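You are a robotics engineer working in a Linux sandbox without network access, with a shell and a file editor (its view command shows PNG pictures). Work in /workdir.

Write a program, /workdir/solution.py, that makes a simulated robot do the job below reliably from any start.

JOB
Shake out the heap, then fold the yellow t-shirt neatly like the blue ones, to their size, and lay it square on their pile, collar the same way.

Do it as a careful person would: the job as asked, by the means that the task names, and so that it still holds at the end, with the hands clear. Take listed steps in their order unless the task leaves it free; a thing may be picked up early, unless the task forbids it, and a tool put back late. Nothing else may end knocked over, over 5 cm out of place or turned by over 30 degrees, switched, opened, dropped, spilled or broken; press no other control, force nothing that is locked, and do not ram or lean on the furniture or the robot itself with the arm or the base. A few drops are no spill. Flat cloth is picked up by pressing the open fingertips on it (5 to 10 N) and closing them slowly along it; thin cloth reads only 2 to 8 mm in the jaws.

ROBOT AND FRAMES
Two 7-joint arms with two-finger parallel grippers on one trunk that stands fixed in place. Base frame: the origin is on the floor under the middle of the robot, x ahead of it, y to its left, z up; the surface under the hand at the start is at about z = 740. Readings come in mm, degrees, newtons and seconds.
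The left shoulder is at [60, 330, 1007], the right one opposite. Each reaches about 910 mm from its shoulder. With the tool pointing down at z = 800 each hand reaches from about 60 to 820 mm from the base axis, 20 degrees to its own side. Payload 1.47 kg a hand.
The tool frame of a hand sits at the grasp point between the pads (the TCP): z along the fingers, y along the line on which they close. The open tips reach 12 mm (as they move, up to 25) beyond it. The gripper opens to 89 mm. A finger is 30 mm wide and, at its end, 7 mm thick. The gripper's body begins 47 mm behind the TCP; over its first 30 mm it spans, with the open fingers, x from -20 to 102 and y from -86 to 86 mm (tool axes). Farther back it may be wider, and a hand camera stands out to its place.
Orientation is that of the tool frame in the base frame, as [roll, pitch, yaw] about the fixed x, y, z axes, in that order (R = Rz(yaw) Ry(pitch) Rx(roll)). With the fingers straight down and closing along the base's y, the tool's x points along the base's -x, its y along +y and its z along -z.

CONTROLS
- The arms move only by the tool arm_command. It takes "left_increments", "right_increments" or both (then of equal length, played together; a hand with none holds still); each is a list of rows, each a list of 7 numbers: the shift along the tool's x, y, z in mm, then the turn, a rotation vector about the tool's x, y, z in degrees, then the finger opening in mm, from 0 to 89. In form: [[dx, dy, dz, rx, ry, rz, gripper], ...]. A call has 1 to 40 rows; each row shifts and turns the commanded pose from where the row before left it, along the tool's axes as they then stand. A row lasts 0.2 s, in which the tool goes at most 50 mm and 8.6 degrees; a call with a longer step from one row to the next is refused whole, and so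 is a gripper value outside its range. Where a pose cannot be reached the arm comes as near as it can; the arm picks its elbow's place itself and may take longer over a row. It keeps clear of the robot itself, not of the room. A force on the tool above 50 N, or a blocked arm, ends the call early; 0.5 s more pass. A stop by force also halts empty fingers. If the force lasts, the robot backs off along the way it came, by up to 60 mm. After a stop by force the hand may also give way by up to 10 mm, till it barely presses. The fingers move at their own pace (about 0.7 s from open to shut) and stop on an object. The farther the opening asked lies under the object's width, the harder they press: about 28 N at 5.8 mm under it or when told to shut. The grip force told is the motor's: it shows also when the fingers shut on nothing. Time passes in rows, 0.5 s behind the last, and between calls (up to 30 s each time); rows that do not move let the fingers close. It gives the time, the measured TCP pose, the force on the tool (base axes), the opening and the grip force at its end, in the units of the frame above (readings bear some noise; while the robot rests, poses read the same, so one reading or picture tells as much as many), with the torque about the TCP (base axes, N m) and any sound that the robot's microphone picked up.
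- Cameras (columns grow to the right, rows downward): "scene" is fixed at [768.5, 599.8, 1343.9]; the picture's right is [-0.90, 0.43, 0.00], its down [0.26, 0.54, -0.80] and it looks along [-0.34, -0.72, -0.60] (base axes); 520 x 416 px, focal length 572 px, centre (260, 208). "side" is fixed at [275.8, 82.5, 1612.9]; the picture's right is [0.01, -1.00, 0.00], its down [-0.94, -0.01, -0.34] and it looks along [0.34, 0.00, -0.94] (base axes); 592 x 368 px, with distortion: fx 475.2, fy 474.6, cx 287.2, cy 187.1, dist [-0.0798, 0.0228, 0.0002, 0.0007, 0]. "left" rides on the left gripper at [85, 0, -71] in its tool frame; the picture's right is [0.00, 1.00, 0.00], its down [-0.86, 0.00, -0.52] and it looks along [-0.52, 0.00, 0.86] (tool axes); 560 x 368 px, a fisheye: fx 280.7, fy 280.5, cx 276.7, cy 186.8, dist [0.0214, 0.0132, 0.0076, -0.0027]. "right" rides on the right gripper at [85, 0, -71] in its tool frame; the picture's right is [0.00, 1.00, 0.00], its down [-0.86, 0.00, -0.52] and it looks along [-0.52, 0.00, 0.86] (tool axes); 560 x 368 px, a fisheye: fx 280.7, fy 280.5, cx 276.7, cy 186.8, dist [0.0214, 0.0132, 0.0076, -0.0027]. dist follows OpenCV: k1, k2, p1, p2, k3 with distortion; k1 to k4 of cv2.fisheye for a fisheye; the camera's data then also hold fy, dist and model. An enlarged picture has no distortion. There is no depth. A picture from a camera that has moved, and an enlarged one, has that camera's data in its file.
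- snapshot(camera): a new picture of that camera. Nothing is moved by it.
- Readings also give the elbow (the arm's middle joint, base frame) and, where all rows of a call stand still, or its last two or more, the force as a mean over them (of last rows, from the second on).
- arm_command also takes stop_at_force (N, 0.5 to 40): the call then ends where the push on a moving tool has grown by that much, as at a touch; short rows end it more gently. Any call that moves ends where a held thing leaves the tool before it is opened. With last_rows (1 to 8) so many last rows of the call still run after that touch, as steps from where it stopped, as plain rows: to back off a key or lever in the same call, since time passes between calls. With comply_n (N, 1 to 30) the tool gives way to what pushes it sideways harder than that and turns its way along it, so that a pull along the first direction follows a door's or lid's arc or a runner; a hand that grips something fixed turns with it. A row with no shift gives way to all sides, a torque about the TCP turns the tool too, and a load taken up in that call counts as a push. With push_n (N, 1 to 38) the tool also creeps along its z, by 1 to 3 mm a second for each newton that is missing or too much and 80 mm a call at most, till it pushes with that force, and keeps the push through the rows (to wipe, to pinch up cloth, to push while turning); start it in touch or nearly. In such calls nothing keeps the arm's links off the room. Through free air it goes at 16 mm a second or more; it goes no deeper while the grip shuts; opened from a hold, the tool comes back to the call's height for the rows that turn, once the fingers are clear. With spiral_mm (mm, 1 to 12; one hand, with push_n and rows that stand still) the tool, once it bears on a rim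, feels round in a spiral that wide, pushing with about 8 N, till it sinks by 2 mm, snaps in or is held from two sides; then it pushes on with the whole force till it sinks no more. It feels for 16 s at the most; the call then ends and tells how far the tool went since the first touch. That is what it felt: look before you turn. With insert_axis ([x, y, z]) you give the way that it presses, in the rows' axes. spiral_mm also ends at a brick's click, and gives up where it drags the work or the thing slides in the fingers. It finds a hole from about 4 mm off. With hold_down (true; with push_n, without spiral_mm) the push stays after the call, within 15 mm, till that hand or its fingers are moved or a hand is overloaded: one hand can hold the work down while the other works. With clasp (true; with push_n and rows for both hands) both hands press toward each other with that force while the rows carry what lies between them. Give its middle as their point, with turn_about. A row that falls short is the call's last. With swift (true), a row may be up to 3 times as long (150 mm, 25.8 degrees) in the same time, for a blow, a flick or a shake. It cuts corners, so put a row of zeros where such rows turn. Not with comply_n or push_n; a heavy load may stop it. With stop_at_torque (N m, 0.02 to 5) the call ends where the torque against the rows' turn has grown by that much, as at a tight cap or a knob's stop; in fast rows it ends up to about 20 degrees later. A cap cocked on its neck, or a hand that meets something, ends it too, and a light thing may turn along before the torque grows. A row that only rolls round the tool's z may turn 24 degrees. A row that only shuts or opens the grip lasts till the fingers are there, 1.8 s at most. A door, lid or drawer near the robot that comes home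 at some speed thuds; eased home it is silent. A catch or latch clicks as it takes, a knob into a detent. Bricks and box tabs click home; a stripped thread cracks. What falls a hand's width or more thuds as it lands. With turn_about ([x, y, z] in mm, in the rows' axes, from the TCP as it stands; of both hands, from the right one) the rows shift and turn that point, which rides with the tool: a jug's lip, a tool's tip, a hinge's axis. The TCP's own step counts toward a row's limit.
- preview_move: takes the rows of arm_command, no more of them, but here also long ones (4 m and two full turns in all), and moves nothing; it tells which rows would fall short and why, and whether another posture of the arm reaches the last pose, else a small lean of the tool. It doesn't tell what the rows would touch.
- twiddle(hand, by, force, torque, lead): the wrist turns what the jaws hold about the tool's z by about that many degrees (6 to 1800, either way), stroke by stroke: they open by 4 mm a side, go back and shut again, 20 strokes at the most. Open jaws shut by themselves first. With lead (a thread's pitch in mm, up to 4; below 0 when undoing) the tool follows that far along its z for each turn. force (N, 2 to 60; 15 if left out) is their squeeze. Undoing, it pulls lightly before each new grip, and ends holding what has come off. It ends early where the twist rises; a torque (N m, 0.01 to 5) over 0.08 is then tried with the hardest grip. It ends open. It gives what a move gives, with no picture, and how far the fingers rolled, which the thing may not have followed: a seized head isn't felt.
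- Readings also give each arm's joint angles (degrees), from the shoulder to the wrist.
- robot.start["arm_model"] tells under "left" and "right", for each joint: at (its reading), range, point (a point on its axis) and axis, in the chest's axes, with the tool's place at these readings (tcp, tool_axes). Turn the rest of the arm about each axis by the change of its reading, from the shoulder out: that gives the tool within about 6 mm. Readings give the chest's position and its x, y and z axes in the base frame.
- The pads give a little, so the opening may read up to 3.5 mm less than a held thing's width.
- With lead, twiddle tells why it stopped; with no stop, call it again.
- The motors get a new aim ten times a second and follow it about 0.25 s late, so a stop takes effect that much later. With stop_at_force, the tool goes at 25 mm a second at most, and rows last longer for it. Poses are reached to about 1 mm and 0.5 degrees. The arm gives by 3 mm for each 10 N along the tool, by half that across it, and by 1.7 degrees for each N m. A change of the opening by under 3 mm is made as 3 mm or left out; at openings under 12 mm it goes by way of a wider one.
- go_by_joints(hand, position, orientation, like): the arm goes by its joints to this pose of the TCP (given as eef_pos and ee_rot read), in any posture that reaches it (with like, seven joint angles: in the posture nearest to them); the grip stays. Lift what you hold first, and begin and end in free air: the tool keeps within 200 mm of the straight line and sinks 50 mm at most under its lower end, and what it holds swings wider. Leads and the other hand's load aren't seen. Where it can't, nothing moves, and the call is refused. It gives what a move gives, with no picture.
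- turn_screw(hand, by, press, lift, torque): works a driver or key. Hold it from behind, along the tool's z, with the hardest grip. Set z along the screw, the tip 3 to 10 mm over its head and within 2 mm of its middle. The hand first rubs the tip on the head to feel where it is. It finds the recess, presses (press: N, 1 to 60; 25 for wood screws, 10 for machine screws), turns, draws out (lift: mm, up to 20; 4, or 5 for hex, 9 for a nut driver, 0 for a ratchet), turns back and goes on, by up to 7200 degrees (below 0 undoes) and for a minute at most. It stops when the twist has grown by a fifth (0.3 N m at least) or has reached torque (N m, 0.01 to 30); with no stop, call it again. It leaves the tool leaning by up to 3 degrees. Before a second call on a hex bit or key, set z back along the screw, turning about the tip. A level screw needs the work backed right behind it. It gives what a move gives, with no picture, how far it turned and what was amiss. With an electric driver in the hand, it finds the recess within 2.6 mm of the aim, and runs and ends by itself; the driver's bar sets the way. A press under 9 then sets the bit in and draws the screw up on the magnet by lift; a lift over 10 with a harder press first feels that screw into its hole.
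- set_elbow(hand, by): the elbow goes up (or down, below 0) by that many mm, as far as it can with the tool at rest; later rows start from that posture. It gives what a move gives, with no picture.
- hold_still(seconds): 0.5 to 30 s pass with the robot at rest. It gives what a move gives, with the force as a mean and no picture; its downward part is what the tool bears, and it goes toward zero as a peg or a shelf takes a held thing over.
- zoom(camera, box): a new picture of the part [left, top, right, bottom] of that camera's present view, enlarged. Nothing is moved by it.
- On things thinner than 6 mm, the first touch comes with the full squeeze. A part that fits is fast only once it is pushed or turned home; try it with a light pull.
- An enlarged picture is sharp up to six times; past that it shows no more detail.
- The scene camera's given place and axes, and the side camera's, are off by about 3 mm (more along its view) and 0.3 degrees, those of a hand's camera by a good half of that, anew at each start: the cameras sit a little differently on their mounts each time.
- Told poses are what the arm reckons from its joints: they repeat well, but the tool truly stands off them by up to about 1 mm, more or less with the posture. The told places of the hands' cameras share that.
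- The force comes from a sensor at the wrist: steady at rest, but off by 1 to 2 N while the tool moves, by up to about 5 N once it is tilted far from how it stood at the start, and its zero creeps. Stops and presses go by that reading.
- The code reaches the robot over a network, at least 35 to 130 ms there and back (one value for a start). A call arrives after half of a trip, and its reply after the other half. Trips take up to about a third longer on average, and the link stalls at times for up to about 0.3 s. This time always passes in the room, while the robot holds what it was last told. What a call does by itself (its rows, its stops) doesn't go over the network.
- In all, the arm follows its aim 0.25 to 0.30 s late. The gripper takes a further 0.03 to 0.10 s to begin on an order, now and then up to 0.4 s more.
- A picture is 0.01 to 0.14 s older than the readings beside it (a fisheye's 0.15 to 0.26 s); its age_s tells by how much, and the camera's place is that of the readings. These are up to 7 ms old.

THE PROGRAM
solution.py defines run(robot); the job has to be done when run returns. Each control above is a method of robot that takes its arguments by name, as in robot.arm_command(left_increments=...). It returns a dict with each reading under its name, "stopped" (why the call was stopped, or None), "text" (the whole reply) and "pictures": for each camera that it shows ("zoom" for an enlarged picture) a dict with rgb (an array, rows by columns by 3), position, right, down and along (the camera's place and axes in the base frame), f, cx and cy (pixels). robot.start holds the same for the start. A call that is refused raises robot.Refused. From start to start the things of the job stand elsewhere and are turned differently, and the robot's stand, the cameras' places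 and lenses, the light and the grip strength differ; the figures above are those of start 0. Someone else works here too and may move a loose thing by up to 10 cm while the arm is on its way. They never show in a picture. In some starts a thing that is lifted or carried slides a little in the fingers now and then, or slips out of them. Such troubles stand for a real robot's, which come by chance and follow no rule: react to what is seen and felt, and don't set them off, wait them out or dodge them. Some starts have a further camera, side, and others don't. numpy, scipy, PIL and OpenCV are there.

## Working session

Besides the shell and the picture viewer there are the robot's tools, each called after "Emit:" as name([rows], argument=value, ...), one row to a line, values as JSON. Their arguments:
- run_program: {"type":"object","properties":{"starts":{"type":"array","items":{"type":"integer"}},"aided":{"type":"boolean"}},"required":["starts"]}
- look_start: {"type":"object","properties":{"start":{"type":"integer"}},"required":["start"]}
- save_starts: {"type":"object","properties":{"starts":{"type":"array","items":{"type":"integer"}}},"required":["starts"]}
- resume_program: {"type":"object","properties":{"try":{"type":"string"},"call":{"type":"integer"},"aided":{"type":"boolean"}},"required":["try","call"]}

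Start 0 reads:
t: 0.0
left_eef_pos: [577.6, 334.5, 977.0]
left_ee_rot: [-180.0, 0.1, -179.8]
left_wrist_force: [0.0, 0.0, 0.0]
left_wrist_torque: [0.0, 0.0, 0.0]
left_finger_gap: 88.9
left_finger_force: 0.1
left_joint angles: [112.7, -52.5, -84.5, 100.7, -52.2, 87.8, -145.4]
left_elbow: [196.2, 521.9, 1189.0]
right_eef_pos: [489.5, -141.7, 972.7]
right_ee_rot: [180.0, 0.1, -180.0]
right_wrist_force: [0.0, 0.0, 0.0]
right_wrist_torque: [0.0, 0.0, 0.0]
right_finger_gap: 88.9
right_finger_force: 0.0
right_joint angles: [18.5, -0.3, 5.1, 116.4, 0.0, 63.8, -156.4]
right_elbow: [107.0, -309.1, 1299.9]
chest position: [-0.0, 0.1, 1007.1]
chest axes: [[1.0, 0.0004, 0.0], [-0.0004, 1.0, 0.0], [0.0, 0.0, 1.0]]
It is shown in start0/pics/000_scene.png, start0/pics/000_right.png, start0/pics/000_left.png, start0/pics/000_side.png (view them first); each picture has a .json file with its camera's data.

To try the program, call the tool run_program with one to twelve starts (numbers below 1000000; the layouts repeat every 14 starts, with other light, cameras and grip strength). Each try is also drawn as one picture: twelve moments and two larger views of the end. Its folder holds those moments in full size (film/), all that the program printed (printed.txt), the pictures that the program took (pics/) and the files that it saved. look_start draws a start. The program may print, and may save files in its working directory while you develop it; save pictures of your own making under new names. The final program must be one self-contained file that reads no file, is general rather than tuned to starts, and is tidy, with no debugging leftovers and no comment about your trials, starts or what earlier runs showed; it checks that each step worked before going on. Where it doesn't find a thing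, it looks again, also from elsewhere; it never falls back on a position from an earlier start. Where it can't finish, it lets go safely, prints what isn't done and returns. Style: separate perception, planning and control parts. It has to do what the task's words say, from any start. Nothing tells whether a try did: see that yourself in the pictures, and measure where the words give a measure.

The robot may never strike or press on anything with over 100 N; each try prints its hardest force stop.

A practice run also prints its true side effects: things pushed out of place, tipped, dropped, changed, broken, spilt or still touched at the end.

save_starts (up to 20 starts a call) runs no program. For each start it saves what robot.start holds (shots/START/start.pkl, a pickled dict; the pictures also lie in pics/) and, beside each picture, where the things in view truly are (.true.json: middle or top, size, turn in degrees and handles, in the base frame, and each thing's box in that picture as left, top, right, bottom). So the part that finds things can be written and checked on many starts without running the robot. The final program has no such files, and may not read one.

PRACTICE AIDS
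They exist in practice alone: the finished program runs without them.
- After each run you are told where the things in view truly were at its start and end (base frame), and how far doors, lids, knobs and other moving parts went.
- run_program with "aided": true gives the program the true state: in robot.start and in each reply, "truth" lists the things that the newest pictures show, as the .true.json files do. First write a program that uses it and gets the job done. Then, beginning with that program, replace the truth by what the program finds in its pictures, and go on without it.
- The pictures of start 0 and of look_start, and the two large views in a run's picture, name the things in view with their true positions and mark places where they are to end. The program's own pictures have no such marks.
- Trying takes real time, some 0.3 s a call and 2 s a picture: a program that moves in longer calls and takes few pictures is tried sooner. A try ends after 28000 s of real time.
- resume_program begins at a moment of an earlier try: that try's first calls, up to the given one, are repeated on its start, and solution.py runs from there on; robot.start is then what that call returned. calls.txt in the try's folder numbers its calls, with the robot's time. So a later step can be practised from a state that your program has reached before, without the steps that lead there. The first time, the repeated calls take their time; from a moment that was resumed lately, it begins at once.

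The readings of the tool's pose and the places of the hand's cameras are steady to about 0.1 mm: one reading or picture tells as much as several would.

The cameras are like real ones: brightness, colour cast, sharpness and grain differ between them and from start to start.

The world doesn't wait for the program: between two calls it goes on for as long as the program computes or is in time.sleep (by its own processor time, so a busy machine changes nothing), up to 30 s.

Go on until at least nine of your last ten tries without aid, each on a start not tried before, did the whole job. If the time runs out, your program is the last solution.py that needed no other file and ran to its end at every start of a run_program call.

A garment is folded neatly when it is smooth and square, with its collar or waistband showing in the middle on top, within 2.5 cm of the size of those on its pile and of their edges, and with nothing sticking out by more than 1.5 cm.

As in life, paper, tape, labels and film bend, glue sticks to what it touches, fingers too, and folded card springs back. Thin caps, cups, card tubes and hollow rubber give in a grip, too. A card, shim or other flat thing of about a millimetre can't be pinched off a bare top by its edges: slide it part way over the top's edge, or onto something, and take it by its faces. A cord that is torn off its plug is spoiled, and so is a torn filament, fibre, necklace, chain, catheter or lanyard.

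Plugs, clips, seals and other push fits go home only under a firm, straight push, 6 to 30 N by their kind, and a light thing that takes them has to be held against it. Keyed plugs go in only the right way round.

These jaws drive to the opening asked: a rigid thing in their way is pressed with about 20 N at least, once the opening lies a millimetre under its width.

```bash
cd /workdir; ls -laR . | head -50; cat start0/pics/*.json; nproc; free -g; python3 -c "import cv2, scipy, numpy; print(cv2.__version__, scipy.__version__, numpy.__version__)"; pip list 2>/dev/null
```

```text
.:
total 16
drwxr-xr-x  4 agent agent 4096 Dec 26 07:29 .
drwxr-xr-x 22 root  root  4096 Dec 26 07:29 ..
drwxr-xr-x  2 agent agent 4096 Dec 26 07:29 pics
drwxr-xr-x  3 agent agent 4096 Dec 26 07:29 start0

./pics:
total 8
drwxr-xr-x 2 agent agent 4096 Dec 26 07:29 .
drwxr-xr-x 4 agent agent 4096 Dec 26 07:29 ..

./start0:
total 12
drwxr-xr-x 3 agent agent 4096 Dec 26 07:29 .
drwxr-xr-x 4 agent agent 4096 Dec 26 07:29 ..
drwxr-xr-x 2 agent agent 4096 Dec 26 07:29 pics

./start0/pics:
total 1080
drwxr-xr-x 2 agent agent   4096 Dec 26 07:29 .
drwxr-xr-x 3 agent agent   4096 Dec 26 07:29 ..
-rw-r--r-- 1 agent agent    269 Jan  1  1970 000_left.json
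-rw-r--r-- 1 agent agent 291301 Jan  1  1970 000_left.png
-rw-r--r-- 1 agent agent    269 Jan  1  1970 000_right.json
-rw-r--r-- 1 agent agent 221468 Jan  1  1970 000_right.png
-rw-r--r-- 1 agent agent    195 Jan  1  1970 000_scene.json
-rw-r--r-- 1 agent agent 334011 Jan  1  1970 000_scene.png
-rw-r--r-- 1 agent agent    273 Jan  1  1970 000_side.json
-rw-r--r-- 1 agent agent 222247 Jan  1  1970 000_side.png
{"position": [491.0, 334.0, 1048.2], "right": [-0.0039, 1.0, 0.0007], "down": [0.8549, 0.0029, 0.5188], "along": [0.5188, 0.0027, -0.8549], "f": 280.7, "cx": 276.7, "cy": 186.8, "fy": 280.5, "dist": [0.0214, 0.0132, 0.0076, -0.0027], "model": "fisheye", "age_s": 0.229}{"position": [402.6, -142.8, 1044.1], "right": [-0.002, 1.0, 0.0005], "down": [0.8546, 0.0014, 0.5192], "along": [0.5192, 0.0014, -0.8546], "f": 280.7, "cx": 276.7, "cy": 186.8, "fy": 280.5, "dist": [0.0214, 0.0132, 0.0076, -0.0027], "model": "fisheye", "age_s": 0.201}{"position": [768.5, 599.8, 1343.9], "right": [-0.9041, 0.4274, 0.0], "down": [0.2572, 0.5441, -0.7986], "along": [-0.3413, -0.722, -0.6019], "f": 571.5, "cx": 260.0, "cy": 208.0, "age_s": 0.018}{"position": [275.8, 82.5, 1612.9], "right": [0.0102, -0.9999, 0.0], "down": [-0.9399, -0.0096, -0.3414], "along": [0.3414, 0.0035, -0.9399], "f": 475.2, "cx": 287.2, "cy": 187.1, "fy": 474.6, "dist": [-0.0798, 0.0228, 0.0002, 0.0007, 0], "model": "radial", "age_s": 0.042}2
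               total        used        free      shared  buff/cache   available
Mem:               3           0           3           0           0           3
Swap:              0           0           0
4.12.0 1.16.1 2.3.5
```

View /workdir/start0/pics/000_scene.png

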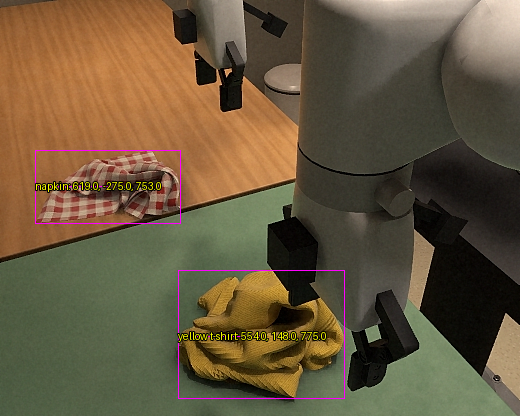

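View /workdir/start0/pics/000_side.png

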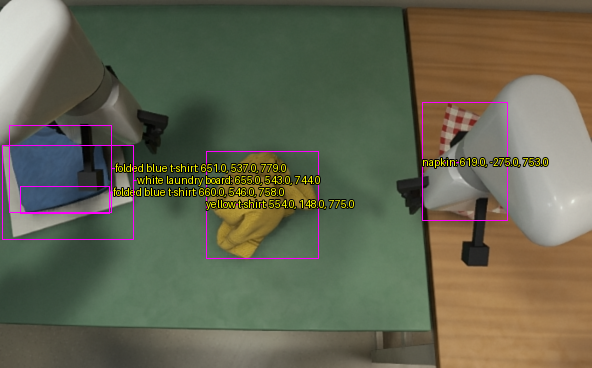

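View /workdir/start0/pics/000_left.png

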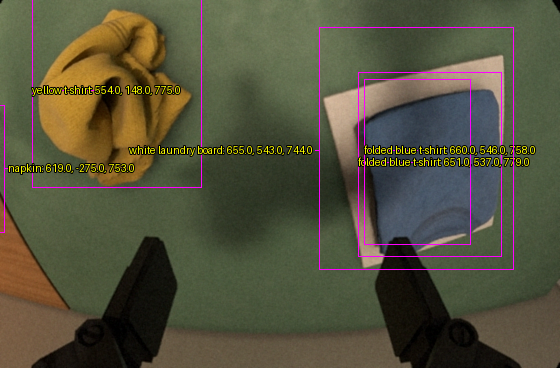

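View /workdir/start0/pics/000_right.png

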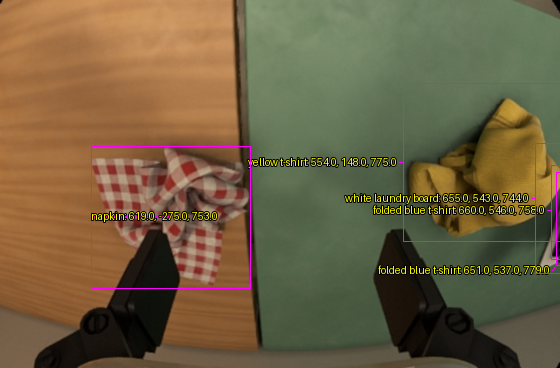

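Emit:
save_starts(starts=[0,1,2,3,4,5,6,7,8,9,10,11,12,13])

```text
shots/0: start.pkl, pics/000_scene.true.json, pics/000_right.true.json, pics/000_left.true.json, pics/000_side.true.json
shots/1: start.pkl, pics/000_scene.true.json, pics/000_right.true.json, pics/000_left.true.json, pics/000_side.true.json
shots/2: start.pkl, pics/000_scene.true.json, pics/000_right.true.json, pics/000_left.true.json, pics/000_side.true.json
shots/3: start.pkl, pics/000_scene.true.json, pics/000_right.true.json, pics/000_left.true.json, pics/000_side.true.json
shots/4: start.pkl, pics/000_scene.true.json, pics/000_right.true.json, pics/000_left.true.json, pics/000_side.true.json
shots/5: start.pkl, pics/000_scene.true.json, pics/000_right.true.json, pics/000_left.true.json, pics/000_side.true.json
shots/6: start.pkl, pics/000_scene.true.json, pics/000_right.true.json, pics/000_left.true.json, pics/000_side.true.json
shots/7: start.pkl, pics/000_scene.true.json, pics/000_right.true.json, pics/000_left.true.json, pics/000_side.true.json
shots/8: start.pkl, pics/000_scene.true.json, pics/000_right.true.json, pics/000_left.true.json, pics/000_side.true.json
shots/9: start.pkl, pics/000_scene.true.json, pics/000_right.true.json, pics/000_left.true.json, pics/000_side.true.json
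shots/10: start.pkl, pics/000_scene.true.json, pics/000_right.true.json, pics/000_left.true.json, pics/000_side.true.json
shots/11: start.pkl, pics/000_scene.true.json, pics/000_right.true.json, pics/000_left.true.json, pics/000_side.true.json
shots/12: start.pkl, pics/000_scene.true.json, pics/000_right.true.json, pics/000_left.true.json, pics/000_side.true.json
shots/13: start.pkl, pics/000_scene.true.json, pics/000_right.true.json, pics/000_left.true.json, pics/000_side.true.json
```

```bash
cd /workdir; ls shots/0 shots/0/pics; cat shots/0/pics/000_side.true.json; python3 -c "
import pickle
s=pickle.load(open('shots/0/start.pkl','rb'))
for k,v in s.items():
    if k=='pictures':
        for c,p in v.items(): print(c,{a:(b if a!='rgb' else b.shape) for a,b in p.items()})
    else: print(k,v)
"
```

```text
shots/0:
pics
start.pkl

shots/0/pics:
000_left.json
000_left.png
000_left.true.json
000_right.json
000_right.png
000_right.true.json
000_scene.json
000_scene.png
000_scene.true.json
000_side.json
000_side.png
000_side.true.json
{"time_s": 0.0, "things": [{"name": "yellow t-shirt", "centre": [554.0, 148.0, 775.0], "corners": [[451.0, 158.0, 747.0], [561.0, 29.0, 751.0], [661.0, 120.0, 742.0], [556.0, 242.0, 747.0]], "top_z": 857.0, "own_corners": [[562.0, 192.0, 741.0], [582.0, 142.0, 742.0], [564.0, 33.0, 741.0], [497.0, 188.0, 741.0]], "lies_open": 0.18, "neck": [554.0, 119.0, 796.0], "box": [206, 151, 318, 258]}, {"name": "napkin", "centre": [619.0, -275.0, 753.0], "corners": [[544.0, -397.0, 741.0], [685.0, -387.0, 741.0], [789.0, -252.0, 741.0], [555.0, -185.0, 741.0]], "top_z": 790.0, "own_corners": [[577.0, -242.0, 741.0], [625.0, -181.0, 743.0], [789.0, -252.0, 741.0], [544.0, -397.0, 741.0]], "lies_open": 0.41, "box": [422, 102, 507, 220]}, {"name": "folded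 blue t-shirt", "centre": [651.0, 537.0, 779.0], "size": [189.0, 229.0, 21.0], "yaw": -70.0, "tilt": 0, "foot_top_z": [769.0, 790.0], "box": [9, 125, 111, 212]}, {"name": "folded blue t-shirt", "centre": [660.0, 546.0, 758.0], "size": [189.0, 229.0, 21.0], "yaw": -72.0, "tilt": 0, "foot_top_z": [746.0, 770.0], "box": [20, 186, 109, 213]}, {"name": "white laundry board", "centre": [655.0, 543.0, 744.0], "size": [240.0, 280.0, 8.0], "yaw": -71.0, "tilt": 0, "foot_top_z": [740.0, 748.0], "box": [2, 145, 133, 239]}]}stopped None
text t: 0.0
left_eef_pos: [577.6, 334.5, 977.0]
left_ee_rot: [-180.0, 0.1, -179.8]
left_wrist_force: [0.0, 0.0, 0.0]
left_wrist_torque: [0.0, 0.0, 0.0]
left_finger_gap: 88.9
left_finger_force: 0.1
left_joint angles: [112.7, -52.5, -84.5, 100.7, -52.2, 87.8, -145.4]
left_elbow: [196.2, 521.9, 1189.0]
right_eef_pos: [489.5, -141.7, 972.7]
right_ee_rot: [180.0, 0.1, -180.0]
right_wrist_force: [0.0, 0.0, 0.0]
right_wrist_torque: [0.0, 0.0, 0.0]
right_finger_gap: 88.9
right_finger_force: 0.0
right_joint angles: [18.5, -0.3, 5.1, 116.4, 0.0, 63.8, -156.4]
right_elbow: [107.0, -309.1, 1299.9]
chest position: [-0.0, 0.1, 1007.1]
chest axes: [[1.0, 0.0004, 0.0], [-0.0004, 1.0, 0.0], [0.0, 0.0, 1.0]]
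t 0.0
left_eef_pos [577.6, 334.5, 977.0]
left_ee_rot [-180.0, 0.1, -179.8]
left_wrist_force [0.0, 0.0, 0.0]
left_wrist_torque [0.0, 0.0, 0.0]
left_finger_gap 88.9
left_finger_force 0.1
left_joint angles [112.7, -52.5, -84.5, 100.7, -52.2, 87.8, -145.4]
left_elbow [196.2, 521.9, 1189.0]
right_eef_pos [489.5, -141.7, 972.7]
right_ee_rot [180.0, 0.1, -180.0]
right_wrist_force [0.0, 0.0, 0.0]
right_wrist_torque [0.0, 0.0, 0.0]
right_finger_gap 88.9
right_finger_force 0.0
right_joint angles [18.5, -0.3, 5.1, 116.4, 0.0, 63.8, -156.4]
right_elbow [107.0, -309.1, 1299.9]
chest position [-0.0, 0.1, 1007.1]
chest axes [[1.0, 0.0004, 0.0], [-0.0004, 1.0, 0.0], [0.0, 0.0, 1.0]]
scene {'position': array([ 768.5,  599.8, 1343.9]), 'right': array([-0.9041,  0.4274,  0.    ]), 'down': array([ 0.2572,  0.5441, -0.7986]), 'along': array([-0.3413, -0.722 , -0.6019]), 'f': 571.5, 'cx': 260.0, 'cy': 208.0, 'age_s': 0.018, 'rgb': (416, 520, 3)}
right {'position': array([ 402.6, -142.8, 1044.1]), 'right': array([-2.e-03,  1.e+00,  5.e-04]), 'down': array([0.8546, 0.0014, 0.5192]), 'along': array([ 0.5192,  0.0014, -0.8546]), 'f': 280.7, 'cx': 276.7, 'cy': 186.8, 'fy': 280.5, 'dist': array([ 0.0214,  0.0132,  0.0076, -0.0027]), 'model': 'fisheye', 'age_s': 0.201, 'rgb': (368, 560, 3)}
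left {'position': array([ 491. ,  334. , 1048.2]), 'right': array([-3.9e-03,  1.0e+00,  7.0e-04]), 'down': array([0.8549, 0.0029, 0.5188]), 'along': array([ 0.5188,  0.0027, -0.8549]), 'f': 280.7, 'cx': 276.7, 'cy': 186.8, 'fy': 280.5, 'dist': array([ 0.0214,  0.0132,  0.0076, -0.0027]), 'model': 'fisheye', 'age_s': 0.229, 'rgb': (368, 560, 3)}
side {'position': array([ 275.8,   82.5, 1612.9]), 'right': array([ 0.0102, -0.9999,  0.    ]), 'down': array([-0.9399, -0.0096, -0.3414]), 'along': array([ 0.3414,  0.0035, -0.9399]), 'f': 475.2, 'cx': 287.2, 'cy': 187.1, 'fy': 474.6, 'dist': array([-0.0798,  0.0228,  0.0002,  0.0007,  0.    ]), 'model': 'radial', 'age_s': 0.042, 'rgb': (368, 592, 3)}
arm_model {'left': {'at': [112.67, -52.47, -84.51, 100.71, -52.23, 87.76, -145.37], 'range': [[-175.0, 175.0], [-116.0, 118.0], [-175.0, 175.0], [-3.0, 181.0], [-175.0, 175.0], [-95.0, 178.0], [-175.0, 175.0]], 'point': [[60.0, 330.0, 0.0], [60.0, 330.0, 0.0], [149.6, 544.4, 178.5], [196.6, 521.4, 182.5], [514.9, 377.0, 216.7], [514.9, 377.0, 216.7], [577.6, 334.1, 119.8]], 'axis': [[0.0, 0.0, -1.0], [0.9227, -0.3854, 0.0], [-0.3056, -0.7317, -0.6092], [0.3221, 0.5227, -0.7894], [-0.8236, 0.5659, 0.0386], [0.5663, 0.8242, 0.0009], [-0.0009, -0.0005, 1.0]], 'slides': [False, False, False, False, False, False, False], 'tcp': [577.7, 334.1, -30.0], 'tool_axes': [[-1.0, -0.0024, -0.0009], [-0.0024, 1.0, 0.0005], [0.0009, 0.0005, -1.0]]}, 'right': {'at': [18.54, -0.33, 5.09, 116.4, 0.01, 63.84, -156.4], 'range': [[-175.0, 175.0], [-116.0, 118.0], [-175.0, 175.0], [-3.0, 181.0], [-175.0, 175.0], [-95.0, 178.0], [-175.0, 175.0]], 'point': [[60.0, -330.0, 0.0], [60.0, -330.0, 0.0], [58.4, -330.5, 293.0], [106.5, -309.5, 293.3], [419.6, -172.6, 212.4], [419.6, -172.6, 212.4], [489.3, -142.1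, 115.5]], 'axis': [[0.0, 0.0, 1.0], [-0.3179, 0.9481, 0.0], [-0.0055, -0.0018, 1.0], [-0.4008, 0.9162, -0.0005], [0.823, 0.3598, -0.4396], [-0.4008, 0.9162, -0.0004], [0.0015, 0.0002, -1.0]], 'slides': [False, False, False, False, False, False, False], 'tcp': [489.6, -142.1, -34.3], 'tool_axes': [[-1.0, -0.0005, -0.0015], [-0.0005, 1.0, 0.0002], [0.0015, 0.0002, -1.0]]}}
```

```bash
cd /workdir; mkdir -p tmp; cat > tmp/montage.py <<'E'
import pickle,numpy as np,cv2,json,glob
for grp in range(4):
    rows=[]
    for i in range(grp*4,min(14,grp*4+4)):
        s=pickle.load(open(f'shots/{i}/start.pkl','rb'))
        ims=[]
        for c in ['scene','side','left','right']:
            if c in s['pictures']:
                im=s['pictures'][c]['rgb'][:,:,::-1].copy()
                h,w=im.shape[:2]; sc=min(480/w,330/h)
                im=cv2.resize(im,None,fx=sc,fy=sc,interpolation=cv2.INTER_AREA)
                o=np.zeros((330,480,3),np.uint8); o[:im.shape[0],:im.shape[1]]=im
            else: o=np.zeros((330,480,3),np.uint8)
            cv2.putText(o,f'{i} {c}',(5,20),0,0.6,(255,255,255),2)
            ims.append(o)
        rows.append(np.hstack(ims))
    cv2.imwrite(f'tmp/m{grp}.jpg',np.vstack(rows))
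for i in range(14):
    s=pickle.load(open(f'shots/{i}/start.pkl','rb'))
    print(i,s['left_eef_pos'],s['right_eef_pos'],s['chest position'] if 'chest position' in s else '')
    for c,p in s['pictures'].items():
        if c in('scene','side'): print('  ',c,p['position'],p['along'],p['f'],p['rgb'].shape)
    th={}
    for f in glob.glob(f'shots/{i}/pics/*.true.json'):
        j=json.load(open(f))
        for t in (j if isinstance(j,list) else j['things']):
            t.pop('box',None); th[json.dumps(t)]=1
    for t in th: print('     ',t)
E
python3 tmp/montage.py
```

```text
0 [577.6, 334.5, 977.0] [489.5, -141.7, 972.7] [-0.0, 0.1, 1007.1]
   scene [ 768.5  599.8 1343.9] [-0.3413 -0.722  -0.6019] 571.5 (416, 520, 3)
   side [ 275.8   82.5 1612.9] [ 0.3414  0.0035 -0.9399] 475.2 (368, 592, 3)
      {"name": "yellow t-shirt", "centre": [554.0, 148.0, 775.0], "corners": [[451.0, 158.0, 747.0], [561.0, 29.0, 751.0], [661.0, 120.0, 742.0], [556.0, 242.0, 747.0]], "top_z": 857.0, "own_corners": [[562.0, 192.0, 741.0], [582.0, 142.0, 742.0], [564.0, 33.0, 741.0], [497.0, 188.0, 741.0]], "lies_open": 0.18, "neck": [554.0, 119.0, 796.0]}
      {"name": "napkin", "centre": [619.0, -275.0, 753.0], "corners": [[544.0, -397.0, 741.0], [685.0, -387.0, 741.0], [789.0, -252.0, 741.0], [555.0, -185.0, 741.0]], "top_z": 790.0, "own_corners": [[577.0, -242.0, 741.0], [625.0, -181.0, 743.0], [789.0, -252.0, 741.0], [544.0, -397.0, 741.0]], "lies_open": 0.41}
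      {"name": "folded blue t-shirt", "centre": [651.0, 537.0, 779.0], "size": [189.0, 229.0, 21.0], "yaw": -70.0, "tilt": 0, "foot_top_z": [769.0, 790.0]}
      {"name": "folded blue t-shirt", "centre": [660.0, 546.0, 758.0], "size": [189.0, 229.0, 21.0], "yaw": -72.0, "tilt": 0, "foot_top_z": [746.0, 770.0]}
      {"name": "white laundry board", "centre": [655.0, 543.0, 744.0], "size": [240.0, 280.0, 8.0], "yaw": -71.0, "tilt": 0, "foot_top_z": [740.0, 748.0]}
1 [418.1, 198.2, 1035.1] [427.3, -177.0, 1019.0] [0.1, 0.1, 1007.1]
   scene [ 670.8  469.5 1385.3] [-0.3026 -0.688  -0.6596] 571.5 (416, 520, 3)
   side [ 820.1   10.5 1896.8] [-3.394e-01  7.000e-04 -9.406e-01] 475.2 (368, 592, 3)
      {"name": "yellow t-shirt", "centre": [558.0, 44.0, 772.0], "corners": [[457.0, 96.0, 744.0], [606.0, -73.0, 748.0], [656.0, 0.0, 742.0], [487.0, 144.0, 744.0]], "top_z": 851.0, "own_corners": [[479.0, 40.0, 741.0], [551.0, 49.0, 741.0], [607.0, -54.0, 741.0], [503.0, 121.0, 741.0]], "lies_open": 0.2, "neck": [642.0, 22.0, 745.0]}
      {"name": "folded blue t-shirt", "centre": [610.0, 383.0, 779.0], "size": [189.0, 229.0, 21.0], "yaw": -75.0, "tilt": 0, "foot_top_z": [769.0, 790.0]}
      {"name": "napkin", "centre": [620.0, -375.0, 753.0], "corners": [[544.0, -497.0, 741.0], [685.0, -487.0, 741.0], [789.0, -352.0, 741.0], [555.0, -285.0, 741.0]], "top_z": 790.0, "own_corners": [[577.0, -342.0, 741.0], [625.0, -281.0, 743.0], [789.0, -352.0, 741.0], [544.0, -497.0, 741.0]], "lies_open": 0.41}
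      {"name": "folded blue t-shirt", "centre": [620.0, 395.0, 758.0], "size": [189.0, 229.0, 21.0], "yaw": -78.0, "tilt": 0, "foot_top_z": [746.0, 770.0]}
      {"name": "white laundry board", "centre": [614.0, 388.0, 744.0], "size": [240.0, 280.0, 8.0], "yaw": -76.0, "tilt": 0, "foot_top_z": [740.0, 748.0]}
2 [393.4, 244.0, 1056.5] [383.5, -79.3, 1074.3] [0.2, -0.1, 1007.0]
   scene [ 783.   593.  1278.1] [-0.4777 -0.7219 -0.5007] 571.5 (416, 520, 3)
   side [ 677.   -93.4 1567. ] [-0.337   0.2951 -0.8941] 475.2 (368, 592, 3)
      {"name": "yellow t-shirt", "centre": [555.0, 148.0, 775.0], "corners": [[451.0, 157.0, 747.0], [561.0, 29.0, 751.0], [661.0, 119.0, 742.0], [556.0, 241.0, 747.0]], "top_z": 857.0, "own_corners": [[562.0, 192.0, 741.0], [582.0, 142.0, 742.0], [564.0, 32.0, 741.0], [497.0, 188.0, 741.0]], "lies_open": 0.18, "neck": [554.0, 118.0, 796.0]}
      {"name": "napkin", "centre": [619.0, -275.0, 753.0], "corners": [[544.0, -397.0, 741.0], [685.0, -388.0, 741.0], [789.0, -253.0, 741.0], [555.0, -185.0, 741.0]], "top_z": 790.0, "own_corners": [[577.0, -243.0, 741.0], [625.0, -181.0, 743.0], [789.0, -253.0, 741.0], [544.0, -397.0, 741.0]], "lies_open": 0.41}
3 [446.4, 289.3, 1035.1] [380.1, -95.4, 1070.1] [-0.0, 0.1, 1006.8]
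   scene [ 768.9  484.9 1450.4] [-0.4542 -0.5545 -0.6972] 571.5 (416, 520, 3)
   side [ 392.5  -32.9 1622.6] [ 0.156   0.1686 -0.9733] 475.2 (368, 592, 3)
      {"name": "yellow t-shirt", "centre": [555.0, 148.0, 775.0], "corners": [[451.0, 157.0, 747.0], [561.0, 29.0, 751.0], [661.0, 119.0, 742.0], [556.0, 241.0, 747.0]], "top_z": 857.0, "own_corners": [[562.0, 192.0, 741.0], [582.0, 142.0, 742.0], [564.0, 32.0, 741.0], [497.0, 188.0, 741.0]], "lies_open": 0.18, "neck": [554.0, 118.0, 796.0]}
      {"name": "folded blue t-shirt", "centre": [589.0, 570.0, 779.0], "size": [189.0, 229.0, 21.0], "yaw": -78.0, "tilt": 0, "foot_top_z": [769.0, 790.0]}
      {"name": "folded blue t-shirt", "centre": [600.0, 582.0, 758.0], "size": [189.0, 229.0, 21.0], "yaw": -80.0, "tilt": 0, "foot_top_z": [746.0, 770.0]}
      {"name": "white laundry board", "centre": [594.0, 575.0, 744.0], "size": [240.0, 280.0, 8.0], "yaw": -79.0, "tilt": 0, "foot_top_z": [740.0, 748.0]}
      {"name": "napkin", "centre": [619.0, -275.0, 753.0], "corners": [[544.0, -397.0, 741.0], [685.0, -388.0, 741.0], [789.0, -253.0, 741.0], [555.0, -185.0, 741.0]], "top_z": 790.0, "own_corners": [[577.0, -243.0, 741.0], [625.0, -181.0, 743.0], [789.0, -253.0, 741.0], [544.0, -397.0, 741.0]], "lies_open": 0.41}
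4 [429.8, 170.6, 1075.0] [429.2, -175.6, 1015.2] [0.0, 0.1, 1007.0]
   scene [ 836.4 -437.6 1312.8] [-0.5667  0.6213 -0.5411] 571.5 (416, 520, 3)
   side [ 336.8   96.  1589.2] [ 0.2516 -0.1943 -0.9481] 475.2 (368, 592, 3)
      {"name": "yellow t-shirt", "centre": [552.0, 26.0, 772.0], "corners": [[454.0, 70.0, 742.0], [623.0, -73.0, 744.0], [653.0, -25.0, 744.0], [504.0, 143.0, 748.0]], "top_z": 851.0, "own_corners": [[631.0, 31.0, 741.0], [559.0, 22.0, 741.0], [503.0, 124.0, 741.0], [607.0, -51.0, 741.0]], "lies_open": 0.2, "neck": [468.0, 48.0, 745.0]}
      {"name": "napkin", "centre": [620.0, -375.0, 753.0], "corners": [[544.0, -497.0, 741.0], [685.0, -487.0, 741.0], [789.0, -352.0, 741.0], [555.0, -285.0, 741.0]], "top_z": 790.0, "own_corners": [[577.0, -342.0, 741.0], [625.0, -281.0, 743.0], [789.0, -352.0, 741.0], [544.0, -497.0, 741.0]], "lies_open": 0.41}
      {"name": "folded blue t-shirt", "centre": [562.0, 430.0, 779.0], "size": [189.0, 229.0, 21.0], "yaw": -116.0, "tilt": 0, "foot_top_z": [769.0, 790.0]}
      {"name": "folded blue t-shirt", "centre": [571.0, 434.0, 758.0], "size": [189.0, 229.0, 21.0], "yaw": -118.0, "tilt": 0, "foot_top_z": [746.0, 770.0]}
      {"name": "white laundry board", "centre": [569.0, 431.0, 744.0], "size": [240.0, 280.0, 8.0], "yaw": -117.0, "tilt": 0, "foot_top_z": [740.0, 748.0]}
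5 [436.9, 153.1, 992.8] [498.3, -222.7, 982.7] [-0.1, -0.0, 1007.0]
   scene [ 720.2  352.  1401.8] [-0.3773 -0.5521 -0.7436] 571.5 (416, 520, 3)
   side [ 311.1  -77.9 1562.8] [ 0.3091  0.1187 -0.9436] 475.2 (368, 592, 3)
      {"name": "yellow t-shirt", "centre": [558.0, 44.0, 772.0], "corners": [[457.0, 96.0, 744.0], [606.0, -73.0, 748.0], [656.0, 0.0, 742.0], [487.0, 144.0, 744.0]], "top_z": 851.0, "own_corners": [[479.0, 40.0, 741.0], [551.0, 49.0, 741.0], [607.0, -54.0, 741.0], [503.0, 121.0, 741.0]], "lies_open": 0.2, "neck": [642.0, 22.0, 745.0]}
      {"name": "napkin", "centre": [620.0, -375.0, 753.0], "corners": [[544.0, -497.0, 741.0], [685.0, -487.0, 741.0], [789.0, -352.0, 741.0], [555.0, -285.0, 741.0]], "top_z": 790.0, "own_corners": [[577.0, -342.0, 741.0], [625.0, -281.0, 743.0], [789.0, -352.0, 741.0], [544.0, -497.0, 741.0]], "lies_open": 0.41}
      {"name": "folded blue t-shirt", "centre": [624.0, 468.0, 779.0], "size": [189.0, 229.0, 21.0], "yaw": -112.0, "tilt": 0, "foot_top_z": [769.0, 790.0]}
      {"name": "folded blue t-shirt", "centre": [633.0, 472.0, 758.0], "size": [189.0, 229.0, 21.0], "yaw": -115.0, "tilt": 0, "foot_top_z": [746.0, 770.0]}
      {"name": "white laundry board", "centre": [630.0, 470.0, 744.0], "size": [240.0, 280.0, 8.0], "yaw": -113.0, "tilt": 0, "foot_top_z": [740.0, 748.0]}
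6 [443.9, 131.2, 999.4] [594.5, -291.2, 1005.4] [-0.0, -0.0, 1006.9]
   scene [ 923.5  320.8 1299.7] [-0.6046 -0.5532 -0.5731] 571.5 (416, 520, 3)
   side [ 240.2  -36.3 1590.1] [ 0.3654 -0.1133 -0.9239] 475.2 (368, 592, 3)
      {"name": "yellow t-shirt", "centre": [552.0, 26.0, 772.0], "corners": [[454.0, 70.0, 742.0], [623.0, -73.0, 744.0], [653.0, -25.0, 744.0], [504.0, 143.0, 748.0]], "top_z": 851.0, "own_corners": [[631.0, 31.0, 741.0], [559.0, 22.0, 741.0], [503.0, 124.0, 741.0], [607.0, -51.0, 741.0]], "lies_open": 0.2, "neck": [468.0, 48.0, 745.0]}
      {"name": "napkin", "centre": [620.0, -375.0, 753.0], "corners": [[544.0, -497.0, 741.0], [685.0, -487.0, 741.0], [789.0, -352.0, 741.0], [555.0, -285.0, 741.0]], "top_z": 790.0, "own_corners": [[577.0, -342.0, 741.0], [625.0, -281.0, 743.0], [789.0, -352.0, 741.0], [544.0, -497.0, 741.0]], "lies_open": 0.41}
      {"name": "folded blue t-shirt", "centre": [550.0, 471.0, 779.0], "size": [189.0, 229.0, 21.0], "yaw": -73.0, "tilt": 0, "foot_top_z": [769.0, 790.0]}
      {"name": "folded blue t-shirt", "centre": [559.0, 483.0, 758.0], "size": [189.0, 229.0, 21.0], "yaw": -76.0, "tilt": 0, "foot_top_z": [746.0, 770.0]}
      {"name": "white laundry board", "centre": [554.0, 477.0, 744.0], "size": [240.0, 280.0, 8.0], "yaw": -75.0, "tilt": 0, "foot_top_z": [740.0, 748.0]}
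7 [416.5, 202.5, 1081.9] [423.8, -187.4, 1015.8] [-0.1, 0.2, 1007.2]
   scene [ 807.4  305.7 1479.4] [-0.5194 -0.3765 -0.7671] 571.5 (416, 520, 3)
   side [ 277.3   61.4 1965. ] [ 0.218  -0.0762 -0.973 ] 475.2 (368, 592, 3)
      {"name": "yellow t-shirt", "centre": [552.0, 26.0, 772.0], "corners": [[454.0, 70.0, 742.0], [623.0, -73.0, 744.0], [653.0, -25.0, 744.0], [504.0, 143.0, 748.0]], "top_z": 851.0, "own_corners": [[631.0, 31.0, 741.0], [559.0, 22.0, 741.0], [503.0, 124.0, 741.0], [607.0, -51.0, 741.0]], "lies_open": 0.2, "neck": [468.0, 48.0, 745.0]}
      {"name": "napkin", "centre": [620.0, -375.0, 753.0], "corners": [[544.0, -497.0, 741.0], [685.0, -487.0, 741.0], [789.0, -352.0, 741.0], [555.0, -285.0, 741.0]], "top_z": 790.0, "own_corners": [[577.0, -342.0, 741.0], [625.0, -281.0, 743.0], [789.0, -352.0, 741.0], [544.0, -497.0, 741.0]], "lies_open": 0.41}
      {"name": "folded blue t-shirt", "centre": [570.0, 446.0, 779.0], "size": [189.0, 229.0, 21.0], "yaw": -74.0, "tilt": 0, "foot_top_z": [769.0, 790.0]}
      {"name": "folded blue t-shirt", "centre": [580.0, 458.0, 758.0], "size": [189.0, 229.0, 21.0], "yaw": -77.0, "tilt": 0, "foot_top_z": [746.0, 770.0]}
      {"name": "white laundry board", "centre": [574.0, 452.0, 744.0], "size": [240.0, 280.0, 8.0], "yaw": -75.0, "tilt": 0, "foot_top_z": [740.0, 748.0]}
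8 [425.0, 254.9, 1067.5] [448.9, -111.8, 981.2] [0.0, 0.1, 1006.8]
   scene [ 672.3  507.2 1425.2] [-0.2944 -0.613  -0.7332] 571.5 (416, 520, 3)
   side [ 280.3   52.3 1586.7] [ 0.3406  0.0664 -0.9379] 475.2 (368, 592, 3)
      {"name": "yellow t-shirt", "centre": [555.0, 148.0, 775.0], "corners": [[451.0, 157.0, 747.0], [561.0, 29.0, 751.0], [661.0, 119.0, 742.0], [556.0, 241.0, 747.0]], "top_z": 857.0, "own_corners": [[562.0, 192.0, 741.0], [582.0, 142.0, 742.0], [564.0, 32.0, 741.0], [497.0, 188.0, 741.0]], "lies_open": 0.18, "neck": [554.0, 118.0, 796.0]}
      {"name": "napkin", "centre": [619.0, -275.0, 753.0], "corners": [[544.0, -397.0, 741.0], [685.0, -388.0, 741.0], [789.0, -253.0, 741.0], [555.0, -185.0, 741.0]], "top_z": 790.0, "own_corners": [[577.0, -243.0, 741.0], [625.0, -181.0, 743.0], [789.0, -253.0, 741.0], [544.0, -397.0, 741.0]], "lies_open": 0.41}
      {"name": "folded blue t-shirt", "centre": [548.0, 568.0, 779.0], "size": [189.0, 229.0, 21.0], "yaw": -95.0, "tilt": 0, "foot_top_z": [769.0, 790.0]}
9 [436.4, 308.0, 1056.0] [442.3, -136.6, 1022.1] [-0.1, 0.2, 1006.9]
   scene [ 696.8  613.  1354. ] [-0.3293 -0.7326 -0.5957] 571.5 (416, 520, 3)
   side [ 4.1250e+02 -1.4000e+00  1.6325e+03] [ 0.1239  0.1148 -0.9856] 475.2 (368, 592, 3)
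      {"name": "yellow t-shirt", "centre": [555.0, 148.0, 775.0], "corners": [[451.0, 157.0, 747.0], [561.0, 29.0, 751.0], [661.0, 119.0, 742.0], [556.0, 241.0, 747.0]], "top_z": 857.0, "own_corners": [[562.0, 192.0, 741.0], [582.0, 142.0, 742.0], [564.0, 32.0, 741.0], [497.0, 188.0, 741.0]], "lies_open": 0.18, "neck": [554.0, 118.0, 796.0]}
      {"name": "napkin", "centre": [619.0, -275.0, 753.0], "corners": [[544.0, -397.0, 741.0], [685.0, -388.0, 741.0], [789.0, -253.0, 741.0], [555.0, -185.0, 741.0]], "top_z": 790.0, "own_corners": [[577.0, -243.0, 741.0], [625.0, -181.0, 743.0], [789.0, -253.0, 741.0], [544.0, -397.0, 741.0]], "lies_open": 0.41}
      {"name": "folded blue t-shirt", "centre": [600.0, 553.0, 779.0], "size": [189.0, 229.0, 21.0], "yaw": -77.0, "tilt": 0, "foot_top_z": [769.0, 790.0]}
      {"name": "folded blue t-shirt", "centre": [611.0, 565.0, 758.0], "size": [189.0, 229.0, 21.0], "yaw": -80.0, "tilt": 0, "foot_top_z": [746.0, 770.0]}
      {"name": "white laundry board", "centre": [605.0, 559.0, 744.0], "size": [240.0, 280.0, 8.0], "yaw": -78.0, "tilt": 0, "foot_top_z": [740.0, 748.0]}
10 [441.8, 137.6, 1061.2] [434.9, -158.5, 993.8] [0.0, -0.1, 1007.0]
   scene [ 622.7  350.9 1457.1] [-0.2008 -0.5673 -0.7986] 571.5 (416, 520, 3)
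   side [ 312.1 -160.3 1545.3] [ 0.3044  0.2702 -0.9134] 475.2 (368, 592, 3)
      {"name": "yellow t-shirt", "centre": [558.0, 44.0, 772.0], "corners": [[457.0, 96.0, 744.0], [606.0, -73.0, 748.0], [656.0, 0.0, 742.0], [487.0, 144.0, 744.0]], "top_z": 851.0, "own_corners": [[479.0, 40.0, 741.0], [551.0, 49.0, 741.0], [607.0, -54.0, 741.0], [503.0, 121.0, 741.0]], "lies_open": 0.2, "neck": [642.0, 22.0, 745.0]}
      {"name": "napkin", "centre": [620.0, -375.0, 753.0], "corners": [[544.0, -497.0, 741.0], [685.0, -487.0, 741.0], [789.0, -352.0, 741.0], [555.0, -285.0, 741.0]], "top_z": 790.0, "own_corners": [[577.0, -342.0, 741.0], [625.0, -281.0, 743.0], [789.0, -352.0, 741.0], [544.0, -497.0, 741.0]], "lies_open": 0.41}
      {"name": "folded blue t-shirt", "centre": [649.0, 329.0, 779.0], "size": [189.0, 229.0, 21.0], "yaw": -62.0, "tilt": 0, "foot_top_z": [769.0, 790.0]}
      {"name": "folded blue t-shirt", "centre": [655.0, 333.0, 758.0], "size": [189.0, 229.0, 21.0], "yaw": -64.0, "tilt": 0, "foot_top_z": [746.0, 770.0]}
      {"name": "white laundry board", "centre": [651.0, 335.0, 744.0], "size": [240.0, 280.0, 8.0], "yaw": -63.0, "tilt": 0, "foot_top_z": [740.0, 748.0]}
11 [478.4, 268.0, 1025.1] [386.0, -66.8, 1078.1] [0.0, 0.2, 1007.1]
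   scene [ 677.5  473.5 1482.1] [-0.279  -0.5984 -0.7511] 571.5 (416, 520, 3)
   side [ 294.1  -10.4 1589.4] [ 0.3214  0.1342 -0.9374] 475.2 (368, 592, 3)
      {"name": "yellow t-shirt", "centre": [555.0, 148.0, 775.0], "corners": [[451.0, 157.0, 747.0], [561.0, 29.0, 751.0], [661.0, 119.0, 742.0], [556.0, 241.0, 747.0]], "top_z": 857.0, "own_corners": [[562.0, 192.0, 741.0], [582.0, 142.0, 742.0], [564.0, 32.0, 741.0], [497.0, 188.0, 741.0]], "lies_open": 0.18, "neck": [554.0, 118.0, 796.0]}
      {"name": "folded blue t-shirt", "centre": [629.0, 478.0, 779.0], "size": [189.0, 229.0, 21.0], "yaw": -79.0, "tilt": 0, "foot_top_z": [769.0, 790.0]}
      {"name": "folded blue t-shirt", "centre": [640.0, 490.0, 758.0], "size": [189.0, 229.0, 21.0], "yaw": -82.0, "tilt": 0, "foot_top_z": [746.0, 770.0]}
      {"name": "white laundry board", "centre": [633.0, 483.0, 744.0], "size": [240.0, 280.0, 8.0], "yaw": -81.0, "tilt": 0, "foot_top_z": [740.0, 748.0]}
12 [447.5, 291.9, 974.4] [435.3, -158.6, 1035.7] [-0.0, 0.1, 1007.0]
   scene [ 113.3  372.  1446.1] [ 0.5442 -0.4591 -0.7022] 571.5 (416, 520, 3)
   side [ 728.9   -4.9 1586.4] [-0.3715  0.0723 -0.9256] 475.2 (368, 592, 3)
      {"name": "yellow t-shirt", "centre": [554.0, 148.0, 775.0], "corners": [[451.0, 158.0, 747.0], [561.0, 29.0, 751.0], [661.0, 120.0, 742.0], [556.0, 242.0, 747.0]], "top_z": 857.0, "own_corners": [[562.0, 192.0, 741.0], [582.0, 142.0, 742.0], [564.0, 33.0, 741.0], [497.0, 188.0, 741.0]], "lies_open": 0.18, "neck": [554.0, 119.0, 796.0]}
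      {"name": "folded blue t-shirt", "centre": [581.0, 487.0, 779.0], "size": [189.0, 229.0, 21.0], "yaw": -79.0, "tilt": 0, "foot_top_z": [769.0, 790.0]}
      {"name": "folded blue t-shirt", "centre": [592.0, 499.0, 758.0], "size": [189.0, 229.0, 21.0], "yaw": -82.0, "tilt": 0, "foot_top_z": [746.0, 770.0]}
      {"name": "white laundry board", "centre": [586.0, 493.0, 744.0], "size": [240.0, 280.0, 8.0], "yaw": -81.0, "tilt": 0, "foot_top_z": [740.0, 748.0]}
      {"name": "napkin", "centre": [619.0, -275.0, 753.0], "corners": [[544.0, -397.0, 741.0], [685.0, -387.0, 741.0], [789.0, -252.0, 741.0], [555.0, -185.0, 741.0]], "top_z": 790.0, "own_corners": [[577.0, -242.0, 741.0], [625.0, -181.0, 743.0], [789.0, -252.0, 741.0], [544.0, -397.0, 741.0]], "lies_open": 0.41}
13 [428.4, 175.8, 1037.4] [432.0, -237.9, 1052.1] [0.1, -0.1, 1006.9]
   scene [ 808.2 -415.6 1407.5] [-0.5296  0.5299 -0.6624] 571.5 (416, 520, 3)
   side [ 328.2  -53.8 1608.8] [ 0.2634  0.0693 -0.9622] 475.2 (368, 592, 3)
      {"name": "yellow t-shirt", "centre": [558.0, 44.0, 772.0], "corners": [[457.0, 96.0, 744.0], [606.0, -73.0, 748.0], [656.0, 0.0, 742.0], [487.0, 144.0, 744.0]], "top_z": 851.0, "own_corners": [[479.0, 40.0, 741.0], [551.0, 49.0, 741.0], [607.0, -54.0, 741.0], [503.0, 121.0, 741.0]], "lies_open": 0.2, "neck": [642.0, 22.0, 745.0]}
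      {"name": "folded blue t-shirt", "centre": [605.0, 380.0, 779.0], "size": [189.0, 229.0, 21.0], "yaw": -85.0, "tilt": 0, "foot_top_z": [769.0, 790.0]}
      {"name": "napkin", "centre": [620.0, -375.0, 753.0], "corners": [[544.0, -497.0, 741.0], [685.0, -487.0, 741.0], [789.0, -352.0, 741.0], [555.0, -285.0, 741.0]], "top_z": 790.0, "own_corners": [[577.0, -342.0, 741.0], [625.0, -281.0, 743.0], [789.0, -352.0, 741.0], [544.0, -497.0, 741.0]], "lies_open": 0.41}
      {"name": "folded blue t-shirt", "centre": [617.0, 388.0, 758.0], "size": [189.0, 229.0, 21.0], "yaw": -87.0, "tilt": 0, "foot_top_z": [746.0, 770.0]}
      {"name": "white laundry board", "centre": [609.0, 385.0, 744.0], "size": [240.0, 280.0, 8.0], "yaw": -86.0, "tilt": 0, "foot_top_z": [740.0, 748.0]}
```

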